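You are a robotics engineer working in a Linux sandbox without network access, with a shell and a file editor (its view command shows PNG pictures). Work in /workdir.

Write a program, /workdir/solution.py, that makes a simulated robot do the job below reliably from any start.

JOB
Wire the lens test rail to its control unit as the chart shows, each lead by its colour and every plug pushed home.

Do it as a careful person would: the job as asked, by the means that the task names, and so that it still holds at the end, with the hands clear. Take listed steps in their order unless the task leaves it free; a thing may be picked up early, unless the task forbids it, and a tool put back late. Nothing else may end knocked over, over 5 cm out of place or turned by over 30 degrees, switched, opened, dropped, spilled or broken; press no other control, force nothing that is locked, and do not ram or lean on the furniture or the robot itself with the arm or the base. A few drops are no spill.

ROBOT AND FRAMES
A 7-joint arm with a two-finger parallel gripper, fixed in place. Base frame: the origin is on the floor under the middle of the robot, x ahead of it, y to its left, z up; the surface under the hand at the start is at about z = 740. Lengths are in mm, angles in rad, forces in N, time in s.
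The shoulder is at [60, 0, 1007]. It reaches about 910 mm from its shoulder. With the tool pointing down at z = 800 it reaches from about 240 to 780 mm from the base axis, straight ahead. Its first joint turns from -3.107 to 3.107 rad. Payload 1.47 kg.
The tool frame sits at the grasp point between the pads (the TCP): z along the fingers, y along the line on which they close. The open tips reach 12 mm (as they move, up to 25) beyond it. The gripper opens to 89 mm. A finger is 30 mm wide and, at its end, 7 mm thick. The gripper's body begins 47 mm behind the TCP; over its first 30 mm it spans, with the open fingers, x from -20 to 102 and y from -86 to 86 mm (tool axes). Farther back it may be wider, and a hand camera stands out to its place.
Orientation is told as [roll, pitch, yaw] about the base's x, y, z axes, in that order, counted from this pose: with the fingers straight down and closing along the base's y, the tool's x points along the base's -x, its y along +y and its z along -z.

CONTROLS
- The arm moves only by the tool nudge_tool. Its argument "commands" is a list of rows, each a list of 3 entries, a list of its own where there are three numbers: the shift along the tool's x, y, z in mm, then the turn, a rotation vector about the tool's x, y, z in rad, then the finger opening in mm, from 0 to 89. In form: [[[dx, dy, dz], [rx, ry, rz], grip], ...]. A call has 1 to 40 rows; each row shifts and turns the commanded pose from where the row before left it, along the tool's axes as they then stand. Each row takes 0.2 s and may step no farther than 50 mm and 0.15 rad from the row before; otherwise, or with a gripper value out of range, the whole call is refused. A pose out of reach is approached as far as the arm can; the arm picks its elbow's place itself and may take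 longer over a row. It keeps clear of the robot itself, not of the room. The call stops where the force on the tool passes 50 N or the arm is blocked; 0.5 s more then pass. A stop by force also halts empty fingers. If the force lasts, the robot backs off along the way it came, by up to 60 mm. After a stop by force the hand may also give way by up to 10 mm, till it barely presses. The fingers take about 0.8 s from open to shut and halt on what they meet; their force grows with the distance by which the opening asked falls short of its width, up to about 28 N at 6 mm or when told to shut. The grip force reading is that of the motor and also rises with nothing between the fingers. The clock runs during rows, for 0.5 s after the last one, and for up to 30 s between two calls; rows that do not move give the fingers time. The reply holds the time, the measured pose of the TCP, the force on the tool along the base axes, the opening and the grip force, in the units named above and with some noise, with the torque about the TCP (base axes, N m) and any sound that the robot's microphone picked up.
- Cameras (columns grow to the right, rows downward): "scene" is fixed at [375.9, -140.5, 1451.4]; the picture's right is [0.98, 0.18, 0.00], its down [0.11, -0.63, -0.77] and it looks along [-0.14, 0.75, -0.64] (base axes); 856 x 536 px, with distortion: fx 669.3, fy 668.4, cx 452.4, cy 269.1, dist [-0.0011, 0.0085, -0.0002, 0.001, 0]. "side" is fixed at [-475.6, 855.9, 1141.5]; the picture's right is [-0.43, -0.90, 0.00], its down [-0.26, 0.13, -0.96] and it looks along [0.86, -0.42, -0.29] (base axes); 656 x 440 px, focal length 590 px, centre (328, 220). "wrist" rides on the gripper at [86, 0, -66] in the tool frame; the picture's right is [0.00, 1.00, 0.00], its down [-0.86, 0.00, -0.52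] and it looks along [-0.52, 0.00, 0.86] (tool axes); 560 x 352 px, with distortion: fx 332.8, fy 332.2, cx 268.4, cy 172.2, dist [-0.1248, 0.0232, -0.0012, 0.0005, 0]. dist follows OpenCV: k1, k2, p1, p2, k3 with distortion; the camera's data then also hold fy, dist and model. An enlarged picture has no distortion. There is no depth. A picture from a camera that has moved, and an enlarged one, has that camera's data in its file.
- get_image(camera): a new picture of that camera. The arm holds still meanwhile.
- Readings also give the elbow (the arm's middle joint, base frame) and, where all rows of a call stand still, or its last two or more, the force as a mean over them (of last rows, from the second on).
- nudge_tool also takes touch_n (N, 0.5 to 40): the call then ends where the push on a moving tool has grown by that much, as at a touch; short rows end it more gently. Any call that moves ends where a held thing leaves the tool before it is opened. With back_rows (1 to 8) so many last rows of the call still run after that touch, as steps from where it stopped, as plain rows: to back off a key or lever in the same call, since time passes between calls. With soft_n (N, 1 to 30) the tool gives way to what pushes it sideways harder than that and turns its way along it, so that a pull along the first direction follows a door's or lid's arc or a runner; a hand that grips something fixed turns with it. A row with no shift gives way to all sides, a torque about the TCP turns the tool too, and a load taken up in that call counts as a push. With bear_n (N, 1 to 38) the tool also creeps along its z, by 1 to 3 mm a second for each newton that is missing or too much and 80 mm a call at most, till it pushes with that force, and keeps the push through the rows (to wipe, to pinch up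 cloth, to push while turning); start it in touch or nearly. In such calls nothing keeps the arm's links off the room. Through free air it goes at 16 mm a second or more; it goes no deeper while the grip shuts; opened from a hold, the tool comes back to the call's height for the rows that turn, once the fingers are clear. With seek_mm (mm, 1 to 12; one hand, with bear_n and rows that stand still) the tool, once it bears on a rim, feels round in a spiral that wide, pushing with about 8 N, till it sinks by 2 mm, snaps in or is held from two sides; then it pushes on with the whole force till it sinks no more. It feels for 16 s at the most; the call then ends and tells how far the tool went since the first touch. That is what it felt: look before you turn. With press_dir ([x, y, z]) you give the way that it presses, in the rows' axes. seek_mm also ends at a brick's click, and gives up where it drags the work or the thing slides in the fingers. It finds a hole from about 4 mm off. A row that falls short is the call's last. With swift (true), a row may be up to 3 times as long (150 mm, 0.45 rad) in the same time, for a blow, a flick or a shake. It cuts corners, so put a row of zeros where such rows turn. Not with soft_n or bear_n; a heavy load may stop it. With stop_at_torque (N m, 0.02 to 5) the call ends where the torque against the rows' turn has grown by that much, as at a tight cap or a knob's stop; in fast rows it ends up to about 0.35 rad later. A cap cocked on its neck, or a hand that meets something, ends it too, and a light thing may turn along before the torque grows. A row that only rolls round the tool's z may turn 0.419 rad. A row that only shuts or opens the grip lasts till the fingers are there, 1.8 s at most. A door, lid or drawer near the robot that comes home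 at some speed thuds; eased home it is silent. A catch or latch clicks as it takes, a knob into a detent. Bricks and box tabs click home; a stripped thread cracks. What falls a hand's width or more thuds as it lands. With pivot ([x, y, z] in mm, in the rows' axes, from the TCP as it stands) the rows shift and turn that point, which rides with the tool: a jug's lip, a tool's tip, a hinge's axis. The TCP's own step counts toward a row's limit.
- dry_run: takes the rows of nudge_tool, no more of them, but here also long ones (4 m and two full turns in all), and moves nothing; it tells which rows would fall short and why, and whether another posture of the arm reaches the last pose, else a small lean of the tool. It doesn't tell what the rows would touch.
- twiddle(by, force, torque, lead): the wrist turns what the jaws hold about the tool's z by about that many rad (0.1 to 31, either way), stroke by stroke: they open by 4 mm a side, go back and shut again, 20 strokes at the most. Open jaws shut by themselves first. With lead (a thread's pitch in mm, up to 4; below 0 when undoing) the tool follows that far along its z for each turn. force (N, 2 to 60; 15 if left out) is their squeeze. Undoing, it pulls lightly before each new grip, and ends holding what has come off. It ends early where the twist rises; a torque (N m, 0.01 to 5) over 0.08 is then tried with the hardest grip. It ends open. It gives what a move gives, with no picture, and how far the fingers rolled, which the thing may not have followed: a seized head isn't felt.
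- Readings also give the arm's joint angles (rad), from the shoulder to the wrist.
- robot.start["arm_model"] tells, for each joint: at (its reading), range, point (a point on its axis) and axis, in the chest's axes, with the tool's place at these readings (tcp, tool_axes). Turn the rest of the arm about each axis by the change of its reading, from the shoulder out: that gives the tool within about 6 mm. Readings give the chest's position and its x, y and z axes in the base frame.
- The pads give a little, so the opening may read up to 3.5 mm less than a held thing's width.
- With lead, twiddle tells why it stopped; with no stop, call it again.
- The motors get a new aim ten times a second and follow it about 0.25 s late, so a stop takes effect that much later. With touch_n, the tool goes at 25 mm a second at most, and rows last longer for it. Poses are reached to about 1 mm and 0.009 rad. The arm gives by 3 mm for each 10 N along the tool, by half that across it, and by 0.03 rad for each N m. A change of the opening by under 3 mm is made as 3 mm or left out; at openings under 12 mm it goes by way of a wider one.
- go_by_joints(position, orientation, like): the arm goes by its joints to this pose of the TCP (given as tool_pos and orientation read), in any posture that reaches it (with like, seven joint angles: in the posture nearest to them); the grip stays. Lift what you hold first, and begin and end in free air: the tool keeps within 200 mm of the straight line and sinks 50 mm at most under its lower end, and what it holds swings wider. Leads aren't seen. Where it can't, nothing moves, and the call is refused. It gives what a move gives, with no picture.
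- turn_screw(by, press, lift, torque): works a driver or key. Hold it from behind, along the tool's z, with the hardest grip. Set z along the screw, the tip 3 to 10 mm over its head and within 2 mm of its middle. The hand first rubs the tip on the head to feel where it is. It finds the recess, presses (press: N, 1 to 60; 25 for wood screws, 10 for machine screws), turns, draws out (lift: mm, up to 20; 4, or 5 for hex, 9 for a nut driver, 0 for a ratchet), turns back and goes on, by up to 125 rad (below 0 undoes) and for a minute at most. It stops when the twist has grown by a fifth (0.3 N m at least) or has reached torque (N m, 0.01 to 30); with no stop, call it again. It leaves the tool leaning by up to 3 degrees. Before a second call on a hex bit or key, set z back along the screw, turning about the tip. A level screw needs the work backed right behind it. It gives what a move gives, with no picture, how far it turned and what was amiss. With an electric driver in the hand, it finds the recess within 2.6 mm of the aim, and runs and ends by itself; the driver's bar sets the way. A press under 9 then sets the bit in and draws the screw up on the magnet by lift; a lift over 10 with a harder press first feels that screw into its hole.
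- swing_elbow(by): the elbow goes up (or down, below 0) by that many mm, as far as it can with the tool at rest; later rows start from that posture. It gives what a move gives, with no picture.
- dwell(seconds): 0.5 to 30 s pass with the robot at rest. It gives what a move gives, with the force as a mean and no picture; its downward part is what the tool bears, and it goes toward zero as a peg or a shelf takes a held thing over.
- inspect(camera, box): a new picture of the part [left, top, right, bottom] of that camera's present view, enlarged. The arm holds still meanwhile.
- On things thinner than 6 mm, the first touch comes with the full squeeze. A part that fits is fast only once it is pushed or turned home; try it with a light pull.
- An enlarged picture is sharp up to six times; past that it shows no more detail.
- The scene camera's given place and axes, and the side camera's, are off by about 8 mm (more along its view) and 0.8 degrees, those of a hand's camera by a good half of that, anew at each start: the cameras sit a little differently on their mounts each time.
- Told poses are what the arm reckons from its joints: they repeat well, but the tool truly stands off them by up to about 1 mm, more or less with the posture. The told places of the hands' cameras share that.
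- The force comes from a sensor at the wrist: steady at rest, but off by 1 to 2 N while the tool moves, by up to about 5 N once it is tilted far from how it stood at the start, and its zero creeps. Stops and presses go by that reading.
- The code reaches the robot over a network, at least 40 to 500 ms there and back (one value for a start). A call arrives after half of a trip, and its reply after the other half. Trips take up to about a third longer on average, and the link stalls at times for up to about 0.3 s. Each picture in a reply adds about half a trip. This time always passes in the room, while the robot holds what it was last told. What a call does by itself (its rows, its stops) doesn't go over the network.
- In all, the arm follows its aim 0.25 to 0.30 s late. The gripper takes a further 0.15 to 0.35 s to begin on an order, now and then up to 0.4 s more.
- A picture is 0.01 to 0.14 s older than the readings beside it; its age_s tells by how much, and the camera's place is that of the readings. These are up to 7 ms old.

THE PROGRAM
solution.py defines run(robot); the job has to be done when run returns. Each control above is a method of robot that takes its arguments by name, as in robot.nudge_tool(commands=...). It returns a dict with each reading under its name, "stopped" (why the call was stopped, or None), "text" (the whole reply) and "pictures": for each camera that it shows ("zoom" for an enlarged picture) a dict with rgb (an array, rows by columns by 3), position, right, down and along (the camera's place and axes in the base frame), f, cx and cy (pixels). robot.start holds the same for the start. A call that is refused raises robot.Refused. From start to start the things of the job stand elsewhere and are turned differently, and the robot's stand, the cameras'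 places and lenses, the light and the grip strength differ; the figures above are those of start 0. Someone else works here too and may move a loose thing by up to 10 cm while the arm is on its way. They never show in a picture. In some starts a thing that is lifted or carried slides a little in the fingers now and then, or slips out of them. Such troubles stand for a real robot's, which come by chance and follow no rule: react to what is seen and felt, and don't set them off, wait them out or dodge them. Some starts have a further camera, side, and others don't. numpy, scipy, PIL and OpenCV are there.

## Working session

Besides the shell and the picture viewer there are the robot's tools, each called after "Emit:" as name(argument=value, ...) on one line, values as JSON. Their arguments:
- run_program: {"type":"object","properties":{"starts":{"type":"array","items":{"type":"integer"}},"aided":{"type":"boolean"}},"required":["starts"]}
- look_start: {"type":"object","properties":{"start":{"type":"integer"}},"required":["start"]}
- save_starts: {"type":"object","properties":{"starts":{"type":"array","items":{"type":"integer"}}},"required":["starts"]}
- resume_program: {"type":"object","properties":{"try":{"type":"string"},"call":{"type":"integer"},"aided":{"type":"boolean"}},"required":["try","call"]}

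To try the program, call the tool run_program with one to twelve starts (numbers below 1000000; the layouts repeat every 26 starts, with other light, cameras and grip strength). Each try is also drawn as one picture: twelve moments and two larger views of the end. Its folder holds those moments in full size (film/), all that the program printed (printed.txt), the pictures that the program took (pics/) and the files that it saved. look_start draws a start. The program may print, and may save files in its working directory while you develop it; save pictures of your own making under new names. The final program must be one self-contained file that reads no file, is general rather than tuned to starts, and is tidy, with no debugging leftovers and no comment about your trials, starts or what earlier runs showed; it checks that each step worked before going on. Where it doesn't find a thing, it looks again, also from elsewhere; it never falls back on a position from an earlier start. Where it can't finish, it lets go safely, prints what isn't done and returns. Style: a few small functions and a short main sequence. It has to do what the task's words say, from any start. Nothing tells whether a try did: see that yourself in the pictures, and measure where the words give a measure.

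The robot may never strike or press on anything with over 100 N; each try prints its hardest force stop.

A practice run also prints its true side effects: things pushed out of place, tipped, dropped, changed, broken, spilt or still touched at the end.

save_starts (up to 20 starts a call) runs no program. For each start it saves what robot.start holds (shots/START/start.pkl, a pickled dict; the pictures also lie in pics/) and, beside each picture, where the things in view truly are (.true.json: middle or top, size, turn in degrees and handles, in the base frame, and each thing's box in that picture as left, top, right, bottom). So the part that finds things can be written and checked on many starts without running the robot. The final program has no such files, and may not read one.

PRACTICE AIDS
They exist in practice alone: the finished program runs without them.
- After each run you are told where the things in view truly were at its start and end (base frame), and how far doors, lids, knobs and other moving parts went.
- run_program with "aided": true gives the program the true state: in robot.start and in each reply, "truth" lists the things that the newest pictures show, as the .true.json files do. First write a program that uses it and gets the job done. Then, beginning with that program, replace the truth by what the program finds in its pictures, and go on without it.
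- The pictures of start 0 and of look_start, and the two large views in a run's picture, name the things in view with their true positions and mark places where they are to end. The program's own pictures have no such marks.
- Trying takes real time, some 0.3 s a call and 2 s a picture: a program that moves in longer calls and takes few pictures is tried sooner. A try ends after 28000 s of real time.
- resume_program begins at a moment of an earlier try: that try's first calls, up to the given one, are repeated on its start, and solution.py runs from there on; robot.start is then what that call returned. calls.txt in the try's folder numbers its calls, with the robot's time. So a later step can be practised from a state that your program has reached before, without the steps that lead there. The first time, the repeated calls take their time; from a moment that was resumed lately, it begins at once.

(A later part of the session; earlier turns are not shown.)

View /workdir/view/m.jpg

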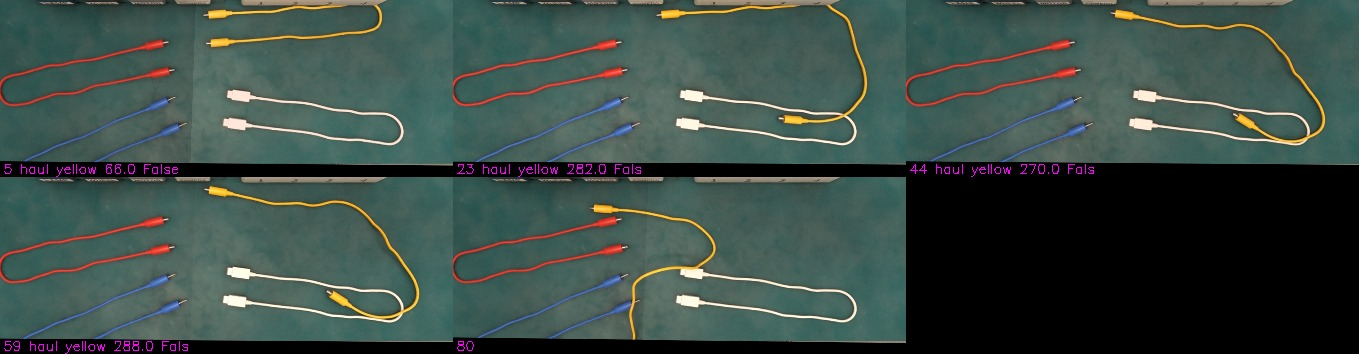

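```bash
cd /workdir && ls && ls src && wc -l src/* && cat build.sh && cat src/a_*.py src/b_*.py
```

```text
__pycache__
build.sh
coarse.py
dev.py
e1.py
e10.py
e2.py
e3.py
e4.py
e5.py
e6.py
e7.py
e8.py
e9.py
ed.py
f1.py
fix_coarse.pkl
g1.py
g2.py
g3.py
g4.py
h1.py
h2.py
h3.py
h4.py
h5.py
h6.py
h7.py
h8.py
h9.py
k1.py
kin.py
l26.py
l26b.py
lg.sh
lib0.py
m.py
mkx.py
mont.py
mont2.py
p1.py
p2.py
p3.py
p4.py
p5.py
p6.py
p7.py
p8.py
p9.py
pics
pk.py
rigs26.pkl
runs
shape.py
shots
solution.py
src
src_v1
src_v2
src_v3
src_v4
start0
sv.py
tri0.py
tri1.py
truth26.pkl
view
x.py
x1.py
x10.py
x11.py
x12.py
x13.py
x2.py
x3.py
x4.py
x5.py
x6.py
x7.py
x8.py
x9.py
y1.py
y2.py
y3.py
y4.py
y5.py
y6.py
y7.py
y8.py
a_base.py
b_rig.py
c_see.py
d_plan.py
e_do.py
t1.py
t_debug.py
  283 src/a_base.py
  150 src/b_rig.py
  216 src/c_see.py
  252 src/d_plan.py
  276 src/e_do.py
   23 src/t1.py
   37 src/t_debug.py
 1237 total
#!/bin/bash
cd /workdir
if [ "$1" = final ]; then cat src/[a-e]_*.py | grep -v '#DEBUG' > solution.py
else cat src/[a-e]_*.py src/t_debug.py $1 > solution.py; fi
python3 -m py_compile solution.py && wc -l solution.py
"""Wires the lens test rail to its control unit. Lengths in mm, angles in rad, forces in N."""
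from collections import deque, namedtuple
from functools import cache
from itertools import product

import cv2
import numpy as np
from scipy.optimize import least_squares
from scipy.spatial.transform import Rotation

# The chart: each lead's colour and the two sockets that it joins.
CHART = {"yellow": ("WHEEL", "PORT 1"), "red": ("LAMP", "PORT 2"),
         "white": ("CAMERA", "PORT 3"), "blue": ("MOTOR", "PORT 4")}

# The rig's frame: origin on the bench under PORT 1, x into the sockets' face, y to the left, z up.
# Each socket: its y and half the width and height of its opening.
SOCKETS = {"LAMP": (333, 3.3, 3.3), "WHEEL": (259, 3.3, 3.3), "MOTOR": (185, 2.25, 2.25),
           "CAMERA": (111, 6.55, 2.8), "PORT 1": (0, 3.3, 3.3), "PORT 2": (-56, 3.3, 3.3),
           "PORT 3": (-112, 6.55, 2.8), "PORT 4": (-168, 2.25, 2.25)}
SOCKET_HEIGHT = 48.0
BENCH_HEIGHT, BENCH_DEPTH = 740.0, 270.0
# The room that the rig takes up, as blocks: the x of the front, the range of y and the height.
RIG_BLOCKS = [(0, -215, 65, 105), (0, 65, 372, 78), (7, 65, 272, 138), (7, 272, 308, 121), (7, 308, 372, 131)]
# How the rig looks from afar: boxes (x, y and z ranges) and their colours.
PALE, BENCH, NAVY = (200, 200, 195), (40, 95, 100), (35, 70, 100)
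RIG_LOOKS = [((8, 8), (-190, 22), (98, 98), PALE), ((122, 122), (-190, 22), (98, 98), PALE),
             ((0, 0), (-190, 22), (14, 90), PALE), ((0, 0), (91, 131), (38, 68), PALE),
             ((0, 0), (165, 205), (38, 68), (105, 105, 115)), ((0, 0), (239, 279), (38, 68), (50, 50, 55)),
             ((0, 0), (313, 353), (38, 68), NAVY), ((10, 10), (313, 353), (80, 115), NAVY),
             ((-25, -12), (-220, 380), (0, 0), BENCH), ((-10, 40), (-240, -225), (0, 0), BENCH),
             ((-10, 30), (400, 410), (0, 0), BENCH)]

# Each kind of plug: half the width and height of its body, and the length of its pin.
# A plug's frame: origin at the front of its body, x along the pin.
Shape = namedtuple("Shape", "wide high pin")
PLUGS = {"yellow": Shape(6.5, 6.5, 10), "red": Shape(6.5, 6.5, 10),
         "white": Shape(8.5, 5.0, 9), "blue": Shape(6.5, 6.5, 14)}
BODY, RELIEF, CABLE, LEAD, STRIDE = 30.0, 10.0, 4.0, 610.0, 6.0
# For each colour, the mix of red, green and blue that sets it off from the bench and the fingers.
TINTS = {"yellow": (0.6, 0.4, -1), "red": (1, -0.5, -0.5), "white": (1, -0.5, 0), "blue": (-0.1, -0.9, 1)}

# A plug is held GRIP_BACK behind its front, with the hand leaning back from it by LEAN to clear the rig.
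GRIP_BACK, LEAN = 21.0, 0.12
# Where cables lie beside a plug, the fingertips stay so high above the bench.
ABOVE = CABLE + 0.3
# The hand with its fingers nearly shut, as boxes in the tool's frame.
TIP, FINGER_HALF, FINGER_THICK = 25.3, 15.0, 7.0
HAND = [((-16, 16), (-18, 18), (12, 25)), ((-16, 16), (-24, 24), (-5, 12)), ((-14, 14), (-42, 42), (-22, -22)),
        ((-12, 12), (-62, 62), (-42, -42)), ((-22, 28), (-53, 53), (-125, -47)), ((77, 100), (-14, 14), (-83, -68)),
        ((28, 111), (-14, 14), (-102, -89)), ((-57, -33), (-20, 20), (-123, -85))]
WRIST_REACH = 690.0
# The pushes that are tried on a plug, each with the angle by which it is rocked meanwhile.
PUSHES = ((12, 0), (16, 0), (20, 0), (20, 0.05), (22, 0.1), (25, 0.05))
# The pull at which the arm stops when it carries a lead, and when it draws a cable from under the rig.
TUG, WRENCH = 7.0, 36.0
# The least pitch of a held plug that the camera can tell.
PITCH_DOUBT = 0.1
# How far a plug that is home may seem to stand out, and to have moved since it was pushed home.
HOME_GAP, HOME_CREEP = 0.8, 0.55

SHOULDER = np.array([60.0, 0.0, 1007.0])
LENS = np.array([86.0, 0.0, -66.0])
X, Y, Z = np.eye(3)


class Trouble(Exception):
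    """A step did not work."""


# ---------------------------------------------------------------- geometry

def turned(vector):
    return Rotation.from_rotvec(vector).as_matrix()


def wrapped(angle):
    return (angle + np.pi) % (2 * np.pi) - np.pi


def bearing(vector):
    return np.arctan2(vector[1], vector[0])


class Pose(namedtuple("Pose", "p R")):
    """A place and its axes. pose(points) takes points out of that frame, pose.local(points) into it."""

    def __call__(self, points):
        return np.asarray(points, float) @ self.R.T + self.p

    def local(self, points):
        return (np.asarray(points, float) - self.p) @ self.R

    def times(self, inner):
        return Pose(self(inner.p), self.R @ inner.R)

    def shifted(self, by):
        return Pose(self.p + by, self.R)

    @property
    def inverse(self):
        return Pose(-self.p @ self.R, self.R.T)

    @property
    def heading(self):
        return bearing(self.R[:, 0])


def level(place, heading):
    return Pose(np.array(place, float), turned(Z * heading))


def hand_axes(heading, lean=0.0, roll=0.0):
    """Fingers down and the hand camera towards heading; lean tips the fingers that way, roll to its left."""
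    return turned(Z * heading) @ turned(X * roll) @ turned(-Y * lean) @ np.diag([1.0, -1.0, -1.0])


def viewpoint(target, axes, distance, angle):
    """The hand's pose that puts its camera at distance from target, seeing it at that angle from the tool's z."""
    return Pose(target - axes @ (distance * np.array([-np.sin(angle), 0, np.cos(angle)]) + LENS), axes)


def within_reach(hand):
    return np.linalg.norm(hand((0, 0, -247)) - SHOULDER) < WRIST_REACH


def outward(hand):
    """The bearing of the arm for that pose of the hand."""
    return bearing(hand((0, 0, -120)) - SHOULDER)


def lattice(ranges, step):
    """Evenly spread points in the box with these ranges."""
    return np.array(list(product(*[np.linspace(a, b, int(np.ceil((b - a) / step)) + 1) for a, b in ranges])))


class View:
    """A picture with its camera."""

    def __init__(self, data, mount_error=np.zeros(6)):
        self.data, self.rgb = data, data["rgb"]
        axes = np.array([data["right"], data["down"], data["along"]], float).T
        self.camera = Pose(data["position"] + axes @ mount_error[:3], axes @ turned(mount_error[3:]))

    def pixels(self, points):
        c = self.camera.local(points)
        return c[..., :2] / np.maximum(c[..., 2:], 1) * self.data["f"] + (self.data["cx"], self.data["cy"])

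    def shows(self, points, margin=0):
        at = self.pixels(points)
        return np.all((at >= margin) & (at <= np.array(self.rgb.shape[1::-1]) - 1 - margin), axis=-1)

    def spot(self, pixels, height):
        """Where the rays through these pixels meet the level plane at that height."""
        at = (np.asarray(pixels, float) - (self.data["cx"], self.data["cy"])) / self.data["f"]
        rays = np.insert(at, 2, 1, axis=-1) @ self.camera.R.T
        return self.camera.p + rays * (height - self.camera.p[2]) / np.minimum(rays[..., 2:], -0.01)

    def grain(self, point):
        """The size of a pixel at that point."""
        return self.camera.local(point)[2] / self.data["f"]

    def sample(self, points, image=None):
        """The picture's values at a two-dimensional array of points in space."""
        image = self.rgb if image is None else image
        return cv2.remap(image.astype(np.float32), self.pixels(points).astype(np.float32), None, cv2.INTER_LINEAR)


def sheet(pose, xs, ys):
    """Points in the xy plane of pose; rows follow ys and columns xs."""
    x, y = np.meshgrid(xs, ys)
    return pose(np.dstack([x, y, 0 * x]))


def spread(guesses, points, height):
    """The points of a level thing for each guess (x, y, heading) of its pose."""
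    places = guesses * (1, 1, 0) + Z * height
    return points @ turned(guesses[:, 2:] * Z).transpose(0, 2, 1) + places[:, None]


def mean_under(image, mask):
    """The image's mean under the mask, for each place of the mask within the image."""
    return cv2.matchTemplate(np.float32(image), np.float32(mask) / np.float32(mask.sum()), cv2.TM_CCORR)


def peaks(score, least, apart, most):
    """Rows and columns of the highest local maxima, the highest first."""
    score = np.float32(score)
    rows, columns = np.nonzero((score >= cv2.dilate(score, np.ones((apart, apart)))) & (score > least))
    order = np.argsort(-score[rows, columns])[:most]
    return rows[order], columns[order]


# ---------------------------------------------------------------- the arm

class Arm:
    def __init__(self, robot):
        self.robot, self.reading, self.opening = robot, robot.start, 89.0
        self.mount_error, self.sounds = np.zeros(6), ""
        self.wrist = robot.start["pictures"]["wrist"]
        self.lens_axes = self.pose.R.T @ View(self.wrist).camera.R

    @property
    def pose(self):
        axes = Rotation.from_euler("xyz", self.reading["orientation"]).as_matrix() @ np.diag([-1.0, 1.0, -1.0])
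        return Pose(np.array(self.reading["tool_pos"], float), axes)

    @property
    def force(self):
        return np.array(self.reading["contact_force"], float)

    def note(self, reply):
        self.reading = reply
        self.sounds += str(reply.get("heard") or "")

    def send(self, steps, **options):
        """Runs (shift, turn) steps in the tool's axes; tells whether all of them ran."""
        rows = [[list(map(float, shift)), list(map(float, turn)), float(self.opening)] for shift, turn in steps]
        for first in range(0, len(rows), 40):
            try:
                self.note(self.robot.nudge_tool(commands=rows[first:first + 40], **options))
            except self.robot.Refused:
                return False
            if self.reading["stopped"]:
                return False
        return True

    def hold(self, rows=2, **options):
        return self.send([(0 * X, 0 * X)] * rows, **options)

    def grip(self, opening):
        self.opening = opening
        self.hold(1)
        return self.reading["width"]

    def swing(self, goal):
        """The turn about the vertical that leads to goal within the range of the last joint."""
        now = self.pose
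        turn = wrapped(goal.heading - now.heading)
        if abs(turn) < 0.6:
            return turn
        joint = -self.reading["joint angles"][6]
        twist = joint + wrapped(now.heading - outward(now) - joint)
        return wrapped(goal.heading - outward(goal)) - twist + wrapped(outward(goal) - outward(now))

    def move(self, goal, step=40.0, **options):
        """Goes straight to goal; tells whether it got there without a stop."""
        start, swing = self.pose, self.swing(goal)
        tilt = Rotation.from_matrix(start.R.T @ turned(-Z * swing) @ goal.R).as_rotvec()
        turn = (abs(swing) + np.linalg.norm(tilt)) / min(0.14, 0.04 + step / 300)
        count = int(np.ceil(max(np.linalg.norm(goal.p - start.p) / step, turn, 1)))
        axes = [turned(Z * swing * t) @ start.R @ turned(tilt * t) for t in np.linspace(0, 1, count + 1)]
        steps = [(a.T @ (goal.p - start.p) / count, Rotation.from_matrix(a.T @ b).as_rotvec())
                 for a, b in zip(axes, axes[1:])]
        return self.send(steps + [(0 * X, 0 * X)], **options)

    def travel(self, goal):
        """Goes to goal through the air above the rig, into the posture with the elbow up."""
        out = outward(goal)
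        angles = Rotation.from_matrix(goal.R @ np.diag([-1.0, 1.0, -1.0])).as_euler("xyz")
        posture = [out, 0.3, 0.0, 1.8, 0.0, 1.1, wrapped(out - goal.heading)]
        try:
            self.note(self.robot.go_by_joints(position=goal.p.tolist(), orientation=angles.tolist(),
                                              like=list(map(float, posture))))
            self.hold(1)
        except self.robot.Refused:
            self.move(goal)
        if np.linalg.norm(self.pose.p - goal.p) > 25:
            raise Trouble("a viewpoint is out of reach")

    def photograph(self, points=None):
        """An undistorted picture from the hand camera, enlarged to the given points."""
        size = np.array(self.wrist["rgb"].shape[1::-1])
        low, high = 0 * size, size
        if points is not None:
            c = Pose(self.pose(LENS), self.pose.R @ self.lens_axes).local(points)
            at = np.clip(c[:, :2] / np.maximum(c[:, 2:], 1), -1, 1)
            at *= 1 + self.wrist.get("dist", [0])[0] * (at ** 2).sum(1, keepdims=True)
            at = at * self.wrist["f"] + (self.wrist["cx"], self.wrist["cy"])
            low = np.clip(at.min(0), 0, size - 40)
            high = np.clip(at.max(0), low + 40, size)
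        reply = self.robot.inspect(camera="wrist", box=[int(v) for v in (*low, *high)])
        return View(reply["pictures"]["zoom"], self.mount_error)


# ---------------------------------------------------------------- finding the rig

def rough_rig(view, near=None):
    """The rig's pose that best fits the picture's colours, anywhere or near a given one, and how well (1 is perfect)."""
    parts = [(lattice(box, 24), colour) for *box, colour in RIG_LOOKS]
    points = np.vstack([p for p, _ in parts])
    colours = np.log(np.vstack([np.tile(colour, (len(p), 1)) for p, colour in parts]))
    colours = (colours - colours.mean(0)).ravel()
    image = np.log(cv2.GaussianBlur(view.rgb.astype(np.float32), (0, 0), 1.5) + 8) - 4

    def scores(guesses):
        out = []
        for part in np.array_split(guesses, len(guesses) // 2000 + 1):
            places = spread(part, points, BENCH_HEIGHT)
            seen = view.sample(places, image)
            seen = (seen - seen.mean(1, keepdims=True)).reshape(len(part), -1)
            likeness = seen @ colours / (np.linalg.norm(seen, axis=1) + 1) / np.linalg.norm(colours)
            out.append(likeness * view.shows(places).mean(1))
        return np.concatenate(out)

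    if near is None:
        places = [p for p in lattice([(-900, 900)] * 2, 20)
                  if 400 < np.hypot(*p) < 850 and view.shows([*p, BENCH_HEIGHT])]
        guesses = np.array([(*p, bearing(p) + a) for p in places for a in np.arange(-0.8, 0.81, 0.08)] or [0 * X])
    else:
        guesses = lattice([(-8, 8), (-8, 8), (-4, 4)], 1) * (10, 10, 0.035) + (*near.p[:2], near.heading)
    for step in (10, 5, 2.5, 1.2, 0.6):
        best = guesses[np.argsort(-scores(guesses))[:12]]
        guesses = (best[:, None] + lattice([(-1, 1)] * 3, 1) * (step, step, step / 250)).reshape(-1, 3)
    fit = scores(guesses)
    x, y, heading = guesses[fit.argmax()]
    return level((x, y, BENCH_HEIGHT), heading), fit.max()


def socket_pose(rig, name):
    return Pose(rig((0, SOCKETS[name][0], SOCKET_HEIGHT)), rig.R)


def socket_spots(view, rig, name, reach):
    """Pixels and strengths of the spots that look most like this socket's opening, within reach of its place."""
    _, wide, high = SOCKETS[name]
    face = Pose(socket_pose(rig, name).p, rig.R @ np.column_stack([Y, Z, X]))
    step, half = 0.25, 11
    points = sheet(face, *[np.arange(-half - r, half + r + step / 2, step) for r in (reach, 2.2 * reach)])
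    grey = np.log(view.sample(points).mean(2) + 10)
    x, y = np.meshgrid(*[np.arange(-half, half + step / 2, step)] * 2)
    edge = np.hypot(x, y) - wide if wide == high else np.maximum(abs(x) - wide, abs(y) - high)
    core, rim, around = ((edge > a) & (edge < b) for a, b in ((-1.6, -0.1), (0.1, 0.9), (2.2, 4.4)))
    dark = mean_under(grey, core)
    lifts = [mean_under(grey, rim & side) - dark for side in (x > abs(y), -x > abs(y), y > abs(x), -y > abs(x))]
    clutter = np.sqrt(abs(mean_under(grey ** 2, around) - mean_under(grey, around) ** 2))
    score = np.mean(lifts, 0) * (np.min(lifts, 0) > 0.03) - 1.5 * clutter
    rows, columns = peaks(score, 0.04, 15, 6)
    places = points[rows + len(x) // 2, columns + len(x) // 2]
    shown = view.shows(places, 12)
    return view.pixels(places[shown]), score[rows, columns][shown]


def sockets_in(views, rig, reach):
    """(view, socket, pixels, strengths) for each socket of which a view shows a likeness."""
    found = [(view, name, *socket_spots(view, rig, name, reach))
             for view in views for name in SOCKETS if view.shows(socket_pose(rig, name).p)]
    return [spots for spots in found if len(spots[2])]


def match_rig(views, rig):
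    """The pose near rig that brings most sockets onto their likenesses."""
    guesses = lattice([(-15, 15), (-15, 15), (-9, 9)], 1) * (2, 2, 0.008)
    votes = np.zeros(len(guesses))
    for view, name, pixels, strengths in sockets_in(views, rig, 36):
        places = rig(turned(guesses[:, 2:] * Z) @ (0, SOCKETS[name][0], SOCKET_HEIGHT) + guesses * (1, 1, 0))
        off = np.linalg.norm(view.pixels(places)[:, None] - pixels, axis=2) * view.grain(places[0])
        votes += (np.minimum(strengths, 0.3) * np.exp(-(off / 4) ** 2)).max(1)
    x, y, turn = guesses[votes.argmax()]
    return level(rig((x, y, 0)), rig.heading + turn)


def fit_rig(found, rig):
    """The rig's pose and the hand camera's mounting error that fit the sockets found; also the misses."""
    def pose(x):
        return level((x[0], x[1], BENCH_HEIGHT), x[2])

    def misses(x):
        out = []
        for view, name, pixels, _ in found:
            view, place = View(view.data, x[3:]), socket_pose(pose(x), name).p
            out.append((view.pixels(place) - pixels[0]) * view.grain(place))
        return np.array(out)

    def residuals(x, scale):
        miss = misses(x) / 0.4
        miss /= (1 + (miss ** 2).sum(1, keepdims=True) / scale ** 2) ** 0.4
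        return np.r_[miss.ravel(), x[3:6] / 5, x[6:] / 0.01]

    x = np.r_[rig.p[:2], rig.heading, np.zeros(6)]
    for scale in (20, 8, 4):
        x = least_squares(residuals, x, args=(scale,), x_scale="jac").x
    return pose(x), x[3:], np.linalg.norm(misses(x), axis=1)


def photograph_sockets(arm, rig):
    """Pictures of the rail's and the unit's sockets, each with the hand turned three ways."""
    views = []
    for side, y in ((1, -84), (1, 222), (0, 222), (0, -84), (-1, -84), (-1, 222)):
        axes = hand_axes(rig.heading + side * 1.2, 0.45 if side else 0.62, -side * 0.45)
        arm.travel(viewpoint(rig((0, y, SOCKET_HEIGHT)), axes, 250, 0.3 if side else 0.17))
        views.append(arm.photograph(rig(lattice([(0, 0), (y - 130, y + 130), (25, 75)], 65))))
    return views


def measure_rig(views, rig):
    """The rig's pose and the hand camera's mounting error, from close pictures of the sockets."""
    rig = match_rig(views, rig)
    for reach in (7, 4, 2.5):
        found = sockets_in(views, rig, reach)
        if len(found) < 10:
            raise Trouble("too few sockets seen")
        rig, error, misses = fit_rig(found, rig)
        views = [View(view.data, error) for view in views]
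        log("fit", len(found), (misses < 1.2).sum(), np.median(misses).round(2), rig.p.round(2), round(np.degrees(rig.heading), 2), error.round(4)) #DEBUG
    if (misses < 2).sum() < max(15, 0.8 * len(found)):
        raise Trouble("the sockets seen do not fit the rig")
    return rig, error


def glance(arm, out, near=None):
    """The rig's rough pose and its likeness in a picture from high up, with the arm at the bearing out."""
    arm.travel(Pose(level(SHOULDER, out)((440, 0, 85)), hand_axes(out, 0.75)))
    rig, fit = rough_rig(arm.photograph(), near)
    log("rough", near and near.p.round(), near and np.degrees(near.heading).round(1), rig.p.round(1), np.degrees(rig.heading).round(1), fit) #DEBUG
    return rig, fit


def find_rig(arm):
    """Finds the rig in the scene camera's picture or by looking around; comes close only once a second look agrees."""
    hint, fit = rough_rig(View(arm.robot.start["pictures"]["scene"]))
    first = outward(arm.pose)
    for turn in (0, -0.5, 0.5, -1, 1, -0.25, 0.25):
        try:
            if fit < 0.68:
                hint, fit = glance(arm, first + turn)
            if fit >= 0.68:
                rig, fit = glance(arm, bearing(hint((0, 70, 0)) - SHOULDER) + turn / 5, hint)
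                if fit > 0.62:
                    rig, arm.mount_error = measure_rig(photograph_sockets(arm, rig), rig)
                    return rig
        except Trouble as trouble:
            print("Looking for the rig again:", trouble)
    raise Trouble("the rail and its control unit were not found")
```

```bash
cd /workdir && cat src/c_*.py src/d_*.py
```

```text
# ---------------------------------------------------------------- seeing the leads

def ramp(value, zero, one):
    return np.clip((value - zero) / (one - zero), 0, 1)


def colour_masks(view, shaded):
    """Soft masks of the leads' colours, of all leads together and of the bare bench."""
    light = np.log(cv2.GaussianBlur(view.rgb.astype(np.float32), (0, 0), 0.6) + 4)
    red, green, blue = light[..., 0] - light[..., 1], light[..., 1], light[..., 2] - light[..., 1]
    teal = np.float32(red < -0.27) * (abs(blue) < 0.2) + 1e-4
    blue = blue - np.average(blue, weights=teal)
    around = cv2.GaussianBlur(green * teal, (0, 0), 25) / cv2.GaussianBlur(teal, (0, 0), 25)
    bright = ramp(green, 3.8, 4.1) if shaded else ramp(green - around, 0.2, 0.55)
    masks = {"red": ramp(red, 0.15, 0.6) * ramp(blue, -0.8, -0.5),
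             "yellow": ramp(blue, -0.33, -0.7) * ramp(red, 0.7, 0.45),
             "blue": ramp(blue, 0.15, 0.4),
             "white": ramp(abs(red), 0.25, 0.13) * ramp(abs(blue), 0.25, 0.15) * bright}
    masks["leads"] = sum(masks.values())
    masks["bench"] = ramp(red, -0.02, -0.16) * ramp(abs(blue), 0.35, 0.2) * (1 - masks["white"])
    blur = 0.7 * view.data["f"] / (view.camera.p[2] - BENCH_HEIGHT)
    return {name: cv2.GaussianBlur(mask, (0, 0), 2 if shaded else blur) for name, mask in masks.items()}


class Sight:
    """Pictures sorted by colour."""

    def __init__(self, *views, shaded=False):
        self.layers = [(view, colour_masks(view, shaded)) for view in views]
        self.fringe = 1.2 + 3 * (views[0].camera.p[2] - BENCH_HEIGHT) / views[0].data["f"]

    def amount(self, name, points):
        """How much of that colour shows at each point of an array of any shape."""
        rows = np.resize(points, (points.size // 3000 + 1, 1000, 3))
        seen = np.max([view.sample(rows, masks[name]) for view, masks in self.layers], 0)
        return seen.ravel()[:points.size // 3].reshape(points.shape[:-1])


def flat(*boxes, step=2.0):
    """Points of the boxes (x range, y range) in the xy plane and of their mirror images in y."""
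    points = np.vstack([lattice([*box, (0, 0)], step) for box in boxes])
    return np.vstack([points, points * (1, -1, 1)])


def plug_likeness(sight, colour, guesses, height):
    """How much each guess (x, y, heading) looks like a plug of that colour: 1 is perfect."""
    wide, _, pin = PLUGS[colour]
    shell = 7.2 if colour == "white" else 0.5
    flanks = [lattice([(-BODY + 2, -2), (y, y), (0, 0)], 2) for y in (wide - 1, 1 - wide)]
    inside = flanks + [flat(((-1, -1), (1, wide - 2)), ((-BODY + 1, -BODY + 1), (1, wide - 2))),
                       flat(((-BODY - RELIEF, -4), (1.5, 1.5)), step=4)]
    outside = [flat(((-BODY, 0), (wide + 1, wide + 1))),
               flat(((1, 2.5), (shell, wide)), ((pin + 3, pin + 9), (1.5, 1.5))),
               flat(((-BODY - 3, -BODY - 1), (5.2, wide + 0.5)))]
    own = [sight.amount(colour, spread(guesses, points, height)).mean(1) for points in inside + outside]
    filled = [0.6 * seen + 0.4 * np.minimum(sight.amount("leads", spread(guesses, points, height)), 1).mean(1)
              for points, seen in zip(inside, own)]
    return (np.minimum(*filled[:2]) + np.mean(filled, 0)) / 2 - np.mean(own[len(inside):], 0)


def fit_plug(sight, colour, middle):
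    """The pose of the plug whose body lies near middle, and its likeness."""
    height = BENCH_HEIGHT + PLUGS[colour].high
    near = lattice([(-6, 6), (-6, 6)], 3) + middle[:2]
    guesses = np.array([(*place, turn) for place in near for turn in np.arange(0, 2 * np.pi, np.pi / 16)])

    def fronts(guesses):
        return guesses + BODY / 2 * np.column_stack([np.cos(guesses[:, 2]), np.sin(guesses[:, 2]), 0 * guesses[:, 2]])

    for step in (1.5, 1, 0.5, 0.25):
        best = guesses[np.argsort(-plug_likeness(sight, colour, fronts(guesses), height))[:8]]
        guesses = (best[:, None] + lattice([(-1, 1)] * 3, 1) * (step, step, step / 18)).reshape(-1, 3)
    likeness = plug_likeness(sight, colour, fronts(guesses), height)
    x, y, heading = fronts(guesses)[likeness.argmax()]
    return level((x, y, height), heading), likeness.max()


def find_plugs(sight, rig, colour):
    """The poses of the plugs of that colour that lie on the bench in front of the rig, the clearest first."""
    points = sheet(rig.shifted(Z * PLUGS[colour].high), np.arange(-BENCH_DEPTH - 10, 0), np.arange(-450, 600))
    x, y = np.meshgrid(*[np.arange(-7, 8)] * 2)
    mask = sight.amount(colour, points)
    blobs = mean_under(mask, np.hypot(x, y) < 6)
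    found = []
    for row, column in zip(*peaks(cv2.GaussianBlur(blobs, (0, 0), 3), 0.5, 21, 8)):
        found.append(fit_plug(sight, colour, points[row + 7, column + 7]))
    plugs = []
    for plug, likeness in sorted(found, key=lambda fit: -fit[1]):
        apart = all(np.linalg.norm(plug(-X * 15) - other(-X * 15)) > 11 for other in plugs)
        log("  cand", colour, rig.local(plug.p).round(1), round(np.degrees(wrapped(plug.heading - rig.heading)), 1), round(float(likeness), 2)) #DEBUG
        if likeness > 0.5 and apart and rig.local(plug([0 * X, -X * BODY]))[:, 0].max() < -3:
            plugs.append(plug)
    return plugs


def follow_cable(sight, rig, colour, start):
    """Points STRIDE apart along the lead from the plug at start, as far as it shows on the bench."""
    stub = [start(-X * back) for back in np.arange(0, BODY + RELIEF, STRIDE)]
    paths, scores = np.array([[(*p[:2], start.heading + np.pi) for p in stub]]), np.zeros(1)
    bends, best = np.linspace(-0.6, 0.6, 13), (0, paths[0])
    while paths.shape[1] * STRIDE < LEAD and scores.max() > best[0] - 4:
        paths, bend = np.repeat(paths, len(bends), 0), np.tile(bends, len(paths))
        steps = paths[:, -1] + bend[:, None] * Z
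        ahead = spread(steps, lattice([(2, STRIDE), (-1, 1), (0, 0)], 2), BENCH_HEIGHT + CABLE / 2)
        seen = 0.7 * sight.amount(colour, ahead) + 0.3 * np.minimum(sight.amount("leads", ahead), 1)
        seen *= rig.local(ahead)[..., 0] > -BENCH_DEPTH
        scores = np.repeat(scores, len(bends)) + seen.mean(1) - 0.35 - 1.2 * bend ** 2
        steps[:, :2] = ahead[:, -2:, :2].mean(1)
        order = np.argsort(-scores)
        kept = order[np.sort(np.unique(np.round(steps[order] / (2, 2, 0.2)), axis=0, return_index=True)[1])[:80]]
        paths, scores = np.concatenate([paths[kept], steps[kept, None]], 1), scores[kept]
        best = max(best, (scores[0], paths[0]), key=lambda path: path[0])
    return best[1] * (1, 1, 0) + Z * (BENCH_HEIGHT + CABLE / 2)


def fit_cable(sight, colour, near):
    """The pose of the straight piece of that lead nearest to a pose, and how clearly it shows."""
    offsets = lattice([(-20, 20), (-6, 6)], 1) * (0.7, 0.06)
    guesses = np.array([(*near(Y * side)[:2], near.heading + turn) for side, turn in offsets])
    seen = sight.amount(colour, spread(guesses, flat(((-14, 14), (0.6, 0.6))), near.p[2])).mean(1)
    best = np.argmax(seen - 0.01 * abs(offsets[:, 0]))
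    return level((*guesses[best, :2], near.p[2]), guesses[best, 2]), seen[best]


def survey(arm, rig, y):
    """The bench in front of the rig from high above."""
    arm.travel(viewpoint(rig((-120, y, 0)), hand_axes(rig.heading, 0.3), 490, 0.3))
    halves = [(y - 420, y + 45), (y - 45, y + 420)]
    return Sight(*[arm.photograph(rig(lattice([(-BENCH_DEPTH, 0), half, (0, 0)], 100))) for half in halves])


def look_down(arm, place, heading):
    """A close sight of a place from straight above, with the hand turned to heading as far as the arm reaches."""
    turn = wrapped(bearing(place - SHOULDER) - heading)
    hands = [viewpoint(place, hand_axes(heading + part * turn, 0.25), 275, 0.25) for part in (0, 0.25, 0.5, 0.75, 1)]
    arm.travel(next(filter(within_reach, hands), hands[-1]))
    return Sight(arm.photograph(level(place, heading)(lattice([(-50, 50), (-50, 50), (0, 0)], 100))))


def plug_outline(colour):
    """The edges that a held plug shows: their points, the picture's axis across each and the way into the plug."""
    def arc(x, radius, first, last):
        angles = np.linspace(first, last, 6) * [[1], [-1]]
        return np.dstack([x + 0 * angles, radius * np.sin(angles), radius * np.cos(angles)]).reshape(-1, 3)

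    def bar(x, ys, z):
        return flat((x, ys), step=0.6) + Z * z

    if colour == "white":
        fronts = [bar((-0.2, -0.2), (6.6, 7.4), -4.6), bar((9.3, 9.3), (1, 4.5), 1.2)]
        rear, sides = bar((-29.8, -29.8), (4.8, 7), 4.7), [bar((-5, -1.5), (8.5, 8.5), 4), bar((1, 6), (6, 6), 2.25)]
    else:
        fronts = [arc(0, -5.7, 0.55, 0.95), arc(0, 1.75 if colour == "blue" else 2.75, 0, 0.7)]
        rear, sides = arc(-29.5, 6.1, 0.85, 1.1), [bar((-5.5, -1.5), (6.47, 6.47), 0)]
    return ([(edge, 0, 1) for edge in fronts] + [(rear, 0, -1)]
            + [(edge[edge[:, 1] * way > 0], 1, way) for edge in sides for way in (1, -1)])


def fit_held_plug(view, colour, plug):
    """How far a plug has slid and pitched between the fingers, and how clearly it shows."""
    outline, mask = plug_outline(colour), colour_masks(view, True)[colour]
    light = (view.rgb.astype(np.float32) / 255) ** 2.2
    tint, shade = light @ np.float32(TINTS[colour]), cv2.GaussianBlur(light.mean(2), (0, 0), 8) + 0.02
    ray = plug.local(view.camera.p) * (1, 0, 1)
    ray /= np.linalg.norm(ray)
    moves = np.array([[*np.cross(Y, ray), 0], [*ray * 3, 0], [*Y, 0], [0, 0, 0, 0.05]])

    def search(guesses, image, blur, scale, steps):
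        slopes = [slope * 2.5 * blur / scale for slope in np.gradient(cv2.GaussianBlur(image, (0, 0), blur))]
        for step in steps:
            guesses = (guesses[:, None] + lattice([(-1, 1)] * 4, 1) @ moves * step).reshape(-1, 4)
            axes = turned(guesses[:, 3:] * Y).transpose(0, 2, 1)
            fit = np.mean([way * view.sample(plug(edge @ axes + guesses[:, None, :3]), slopes[axis]).mean(1)
                           for edge, axis, way in outline], 0)
            best = np.argsort(0.002 * (guesses[:, :3] @ ray) ** 2 - fit)[:12]
            guesses, clear = guesses[best], fit[best[0]]
        return guesses, clear

    guesses, _ = search(lattice([(-4, 4), (-1, 1), (0, 0), (-4, 4)], 1) @ moves * 3, mask, 3, 1, (1, 0.6))
    guesses, clear = search(guesses, mask, 0.5, 0.25, (0.4, 0.25))
    guesses, _ = search(guesses, tint, 1.1, shade, (0.3, 0.25, 0.2, 0.15, 0.1, 0.05))
    return guesses[0, :3] * (1, 0, 1), guesses[0, 3], clear


def look_in_hand(arm, colour, held):
    """The plug's pose in the tool's frame, measured near the supposed one, or None if it is not to be made out."""
    plug = arm.pose.times(held)
    view = arm.photograph(plug(lattice([(-48, 20), (-20, 20), (0, 0)], 100)))
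    shift, pitch, clear = fit_held_plug(view, colour, plug)
    log("in hand", colour, shift.round(1), np.degrees(pitch).round(1), round(float(clear), 2), arm.reading["width"]) #DEBUG
    return held.times(Pose(shift, turned(Y * pitch * (abs(pitch) > PITCH_DOUBT)))) if clear > 0.42 else None


def gap_in(sight, socket, colour):
    """How far the rear of the plug's body lies behind its place at home; cables that pass under it do not count."""
    wide, high, _ = PLUGS[colour]
    along, across = np.arange(-BODY - 22, -10, 0.1), np.arange(-wide - 1.5, wide + 1.6, 0.25)
    seen = np.uint8(sight.amount(colour, sheet(socket.shifted(Z * high / 2), along, across)) > 0.5)
    solid = cv2.morphologyEx(seen, cv2.MORPH_CLOSE, np.ones((17, 1)), borderValue=0)
    body = cv2.morphologyEx(solid | seen, cv2.MORPH_OPEN, np.ones((int(8 * wide - 11), 61))).any(0)
    alone = body & ~seen[[0, -1]].any(0)
    return max(0.7 - BODY - along[alone][0], -1) if body.sum() > 100 and alone.any() else None


def socket_gap(arm, rig, colour, name):
    """How far the plug stands out from home in that socket, or None if none is there from either of two sides."""
    socket = socket_pose(rig, name)
    for lean, angle in ((0.35, 0.3), (0.6, 0.35)):
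        arm.travel(viewpoint(socket(-X * 10), hand_axes(rig.heading, lean), 230, angle))
        gap = gap_in(Sight(arm.photograph(socket(lattice([(-60, 10), (-40, 40), (0, 0)], 100)))), socket, colour)
        log("gap", name, gap and round(gap, 1)) #DEBUG
        if gap is not None:
            return gap
    return None


# ---------------------------------------------------------------- choosing what to take, where and how

# The state of the job: filled tells for each socket that holds its plug how far that may seem to stand out,
# and tried holds the places of the latest grips.
Job = namedtuple("Job", "arm rig filled tried")
# A loose end of a lead: its plug's pose (None if hidden), the lead's course from there and the socket it is for.
End = namedtuple("End", "colour plug line socket")
# A place to take hold of a lead: its pose, how far back from the plug's front it is, and whether cables crowd it.
Hold = namedtuple("Hold", "part back crowded")
# A grip: the hand's pose, half the width of what it takes, where that lies, and the fingertips' height.
Grip = namedtuple("Grip", "hand wide spot raised")
HAND_POINTS = np.vstack([lattice(box, 12) for box in HAND])


def opening_for(wide):
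    return 2 * wide + 8


def grip_at(place, heading, lean, roll, wide, raised=0.0):
    """The grip round place, on the axis of something that lies on the bench; the fingertips are raised off that."""
    axes = hand_axes(heading, lean, roll)
    outer = opening_for(wide) / 2 + FINGER_THICK
    corners = lattice([(-FINGER_HALF, FINGER_HALF), (-outer, outer), (TIP, TIP)], 100) @ axes.T
    height = BENCH_HEIGHT + raised - corners[:, 2].min()
    return Grip(Pose(place + axes[:, 2] * (height - place[2]) / axes[2, 2], axes), wide, level(place, heading), raised)


def keeps_clear(job, hand, margin):
    """Whether the hand keeps off the rig and off the plugs in it."""
    x, y, z = job.rig.local(hand(HAND_POINTS)).T
    hits = [(x > front - margin) & (y > right) & (y < left) & (z < top) for front, right, left, top in RIG_BLOCKS]
    hits += [(x > -BODY - RELIEF - 12) & (abs(y - SOCKETS[name][0]) < 14) & (abs(z - SOCKET_HEIGHT) < 12)
             for name in job.filled]
    return not np.any(hits)


def feasible(job, hand, margin=4):
    return within_reach(hand) and abs(wrapped(hand.heading - outward(hand))) < 2.95 and keeps_clear(job, hand, margin)


def has_room(sight, colour, grip):
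    """Whether the fingers would come down on bare bench, with no other lead between them."""
    outer = opening_for(grip.wide) / 2 + FINGER_THICK + 1.5
    length = (-FINGER_HALF - 2.5, FINGER_HALF + 2.5)
    under = grip.spot(flat((length, (grip.wide + sight.fringe, outer))))
    between = grip.spot(flat((length, (1, grip.wide + sight.fringe))))
    foreign = sight.amount("leads", between) - sight.amount(colour, between)
    return (sight.amount("bench", under) < 0.5).sum() < 3 and (foreign > 0.6).sum() < 4


def front_is_free(sight, colour, plug, back):
    """Whether no cable lies across the plug ahead of where it is to be held."""
    wide, _, pin = PLUGS[colour]
    beside = plug(flat(((min(FINGER_HALF - back, -4), pin - 3), (wide + sight.fringe,) * 2), step=1))
    return (sight.amount("bench", beside) < 0.5).sum() < 3


def lies_on_top(sight, colour, plug, back):
    """Whether no cable crosses the plug where it is to be held, and nothing thicker than one lies beside it."""
    wide, along = PLUGS[colour].wide, np.arange(-back - FINGER_HALF - 2, -back + FINGER_HALF + 3)
    body = along[(along > -BODY) & (along < -1)]
    tops = [sheet(plug, body, np.arange(2 - wide, wide - 1)), sheet(plug, along[along < -1], [0])]
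    foreign = sum((sight.amount("leads", top) - sight.amount(colour, top) > 0.6).sum() for top in tops)
    own = sight.amount(colour, sheet(plug, body, (wide + sight.fringe, -wide - sight.fringe)))
    disc = np.hypot(*np.meshgrid(*[np.arange(-4, 5)] * 2)) < 4.5
    beside = [sight.amount("bench", sheet(plug, along, way * np.arange(wide + 2, wide + 20))) for way in (1, -1)]
    thin = min(mean_under(side, disc).min() for side in beside) > 0.12
    return thin and foreign < 3 and (own > 0.6).sum() < 2


def times_tried(job, grip):
    return sum(np.linalg.norm(grip.hand.p - place) < 10 for place in job.tried)


def insertion_roll(rig, colour, name):
    """The least roll of the hand about a round plug's axis with which the arm reaches that socket."""
    socket = socket_pose(rig, name)
    for roll in np.arange(0, 0.6, 0.05) * np.sign(-socket.local(SHOULDER)[1]) * (colour != "white"):
        axes = hand_axes(rig.heading, LEAN, roll)
        if within_reach(Pose(socket(X * (12 - GRIP_BACK)) - axes[:, 2] * (TIP - 4), axes)):
            break
    return roll


def plug_grip(job, end, raised=0.0):
    """The most upright grip that takes the plug as it has to be held for its socket, or None."""
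    place, wide = end.plug(-X * GRIP_BACK), PLUGS[end.colour].wide
    rolls = (0,) if end.colour == "white" or raised else (0, 0.1, -0.1, 0.2, -0.2)
    grips = (grip_at(place, end.plug.heading, LEAN / 2 if raised else LEAN, roll, wide, raised) for roll in rolls)
    return next((grip for grip in grips if feasible(job, grip.hand)), None)


def ready_grip(job, sight, end):
    """The grip with which the plug can be taken and put in from where it lies, or None."""
    grip = end.plug and plug_grip(job, end)
    if grip and not has_room(sight, end.colour, grip):
        grip = lies_on_top(sight, end.colour, end.plug, GRIP_BACK) and plug_grip(job, end, ABOVE)
    return grip if grip and times_tried(job, grip) < 2 else None


def lead_grip(job, sight, colour, hold):
    """The most upright free grip for that hold on a lead, or None.
    Where cables lie beside a plug, the fingertips stay above them."""
    def awkward(tilt):
        return 0.6 * tilt[0] + abs(tilt[1])

    def upright(place, wide, most_lean, most_roll, raised=0.0):
        tilts = lattice([(0, most_lean), (-2 * most_roll, 2 * most_roll)], 0.1) * (1, 0.5)
        grips = (grip_at(place, hold.part.heading + flip, *tilt, wide, raised)
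                 for tilt in sorted(tilts, key=awkward) if awkward(tilt) < 0.61 for flip in (0, np.pi))
        return next((grip for grip in grips if feasible(job, grip.hand, 2.5)), None)

    def with_room(*grips):
        return next((grip for grip in grips if grip and has_room(sight, colour, grip)), None)

    if hold.back > BODY:
        return with_room(*[upright(hold.part.p, wide, 0.1, 0.1) for wide in (3.5, 7.5)])
    wide, high, _ = PLUGS[colour]
    axis = hold.part.shifted(Z * (BENCH_HEIGHT + high - hold.part.p[2]))
    low = upright(axis.p, wide, 0.6, 0.2 if colour == "white" else 0.6)
    if not low or with_room(low):
        return low
    if hold.crowded or lies_on_top(sight, colour, Pose(axis(X * hold.back), axis.R), hold.back):
        return upright(axis.p, wide, 0.1, 0, ABOVE) or (low if hold.crowded else None)
    return None


def effort(back, crowded):
    return back + 130 * crowded


def first_hold(job, sight, end, options):
    """The first untried hold among the options (index along the lead, crowded) for which there is a grip, or None."""
    for index, crowded in options:
        chord = np.subtract(*end.line[max(index - 2, 0):index + 3][[0, -1]])
        hold = Hold(level(end.line[index], bearing(chord)), index * STRIDE, crowded)
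        grip = np.linalg.norm(chord) > 2.5 * STRIDE and lead_grip(job, sight, end.colour, hold)
        if grip and not times_tried(job, grip):
            return hold
    return None


def best_hold(job, sight, end):
    """The hold on a lead that is nearest to its plug, or None."""
    on_plug, on_cable = (3, 4, 2, 5, 1), range(8, min(len(end.line) - 2, 75))
    options = [(index, False) for index in (*on_plug, *on_cable)] + [(index, True) for index in on_plug[:3] if end.plug]
    return first_hold(job, sight, end, sorted(options, key=lambda option: effort(max(option[0], 5) * STRIDE, option[1])))


def caught_at(job, sight, end):
    """The index at which the cable of a lead that is in no socket vanishes under the rig, or 0 if it does not."""
    x, y, _ = job.rig.local(end.line).T
    at_rig = (x > -8) & (y > RIG_BLOCKS[0][1] + 25) & (y < RIG_BLOCKS[-1][2] - 15)
    hidden = at_rig & (sight.amount(end.colour, end.line) < 0.5)
    if job.filled.keys() & CHART[end.colour]:
        return 0
    return hidden.argmax() if hidden.sum() > 5 else (len(x) - 1) * (at_rig[-1] and len(x) * STRIDE < LEAD - 100)


def free_place(job, sight, colour, start, back, hand):
    """Where to lay down a lead that hand holds back from its plug's front, if now it lies as start:
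    the hand's pose there and the plug's. A plug is not taken backwards into cables that cross its lead."""
    places = job.rig(lattice([(-205, -75), (-240, 370), (0, 0)], 10))
    guesses = np.array([(x, y, start.heading + turn) for x, y, _ in places for turn in np.linspace(-1.2, 1.2, 7)])
    zones = [(((-42, 14), (2, 10)), 3, 1000), (((-48, 16), (2, 22)), 4, 400), (((-60, 28), (2, 36)), 6, 4 * back),
             (((-back - 18, -back + 18), (2, 16)), 4, 200), (((-back - 100, -back), (3, 9)), 6, 60)]
    cost = sum(weight * (1 - sight.amount("bench", spread(guesses, flat(zone, step=step), BENCH_HEIGHT + 3)).mean(1))
               for zone, step, weight in zones)
    holds = spread(guesses, -X[None] * back, BENCH_HEIGHT + CABLE)[:, 0]
    cost += 0.45 * np.linalg.norm(holds - start.p, axis=1) + 20 * abs(guesses[:, 2] - start.heading)
    cost += 10 * np.maximum(50 - BENCH_DEPTH - job.rig.local(holds)[:, 0], 0)
    behind = sight.amount("bench", start(flat(((-70, -10), (12, 12)))))
    cost += np.maximum(-start.local(holds)[:, 0], 0) * 1.5 * (back <= BODY and (behind < 0.5).sum() > 2)
    for name in job.filled:
        apart = np.linalg.norm(holds - socket_pose(job.rig, name).p, axis=1)
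        cost += 2 * np.maximum(150 - apart, 0) + 3 * np.maximum(apart + back + 130 - LEAD, 0) * (name in CHART[colour])
    for index in np.argsort(cost):
        plug = level((*guesses[index, :2], BENCH_HEIGHT + PLUGS[colour].high), guesses[index, 2])
        laying = grip_at(holds[index], hand.heading + plug.heading - start.heading, np.arcsin(hand.R[2, 0]), 0, 8).hand
        taking = grip_at(plug(-X * GRIP_BACK), plug.heading, LEAN, 0, 8).hand
        if feasible(job, laying, 10) and feasible(job, taking, 15):
            log("free place", job.rig.local(plug.p).round(), np.degrees(wrapped(plug.heading - job.rig.heading)).round(), cost[index].round()) #DEBUG
            return laying, plug
    raise Trouble("no free place on the bench")


def loose_ends(job, sight):
    """The loose plugs in sight, each with the socket that leaves its lead uncrossed."""
    ends = []
    for colour, names in CHART.items():
        names = [name for name in names if name not in job.filled]
        plugs = find_plugs(sight, job.rig, colour)[:len(names)] if names else []
        for plug in plugs:
            line = follow_cable(sight, job.rig, colour, plug)
            headings = np.unwrap([bearing(step) for step in np.diff(line[:70], axis=0)])
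            leftmost = headings[-1] - headings[0] - sum(np.tanh(plug.local(other.p)[1] / 30) for other in plugs)
            ends.append(End(colour, plug, line, names[0] if leftmost > 0 else names[-1]))
    return ends


def hidden_ends(job, sight):
    """The loose ends of half-wired leads, found by following each lead from its socket."""
    ends, view = [], sight.layers[0][0]
    for colour, names in CHART.items():
        for wired, name in (names, names[::-1]):
            if wired in job.filled and name not in job.filled:
                start = level(view.spot(view.pixels(socket_pose(job.rig, wired).p), BENCH_HEIGHT), job.rig.heading)
                line = follow_cable(sight, job.rig, colour, start)[::-1]
                unseen = max(int(LEAD / STRIDE) - len(line), 0)
                ends.append(End(colour, None, np.pad(line, ((unseen, 0), (0, 0)), "edge"), name))
    return ends


def course(rig, end, second):
    """Roughly where the lead will lie once that end is in its socket; between two sockets it hangs in a V."""
    names = CHART[end.colour] if second else [end.socket]
    corners = [rig((x, SOCKETS[name][0], 0)) for name, xs in zip(names, ((0, -85), (-85, 0))) for x in xs]
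    if second:
        depth = np.sqrt((LEAD - 160) ** 2 - np.sum((corners[1] - corners[2]) ** 2)) / 2
        corners.insert(2, (corners[1] + corners[2]) / 2 - rig.R[:, 0] * depth)
    else:
        corners.append(end.line[:36][-1])
    return np.vstack([np.linspace(a, b, 30) for a, b in zip(corners, corners[1:])])


def in_best_order(job, sight, ends):
    """The order in which the fewest plugs come to lie under the leads that are wired before them.
    Of a lead's two ends, the one for the socket on the lead's own side had better go first."""
    middles = np.array([end.line[3] for end in ends])

    @cache
    def harm(index, second):
        end = ends[index]
        apart = np.linalg.norm(course(job.rig, end, second)[:, None] - middles, axis=2).min(0)
        blocked = end.plug and plug_grip(job, end) and not ready_grip(job, sight, end)
        return np.exp(-(apart / 28) ** 2) + 0.1 * second + 0.1 * bool(blocked)

    @cache
    def best(left):
        options = []
        for index in left:
            end, rest = ends[index], [other for other in left if other != index]
            second = all(ends[other].colour != end.colour for other in rest)
            y = job.rig.local(end.line[:50][-1])[1]
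            far = not second and end.socket != min(CHART[end.colour], key=lambda name: abs(SOCKETS[name][0] - y))
            cost, order = best(tuple(rest))
            options.append((cost + harm(index, second)[rest].sum() + 1.5 * far, [index, *order]))
        return min(options, default=(0, []))

    return [ends[index] for index in best(tuple(range(len(ends))))[1]]
```

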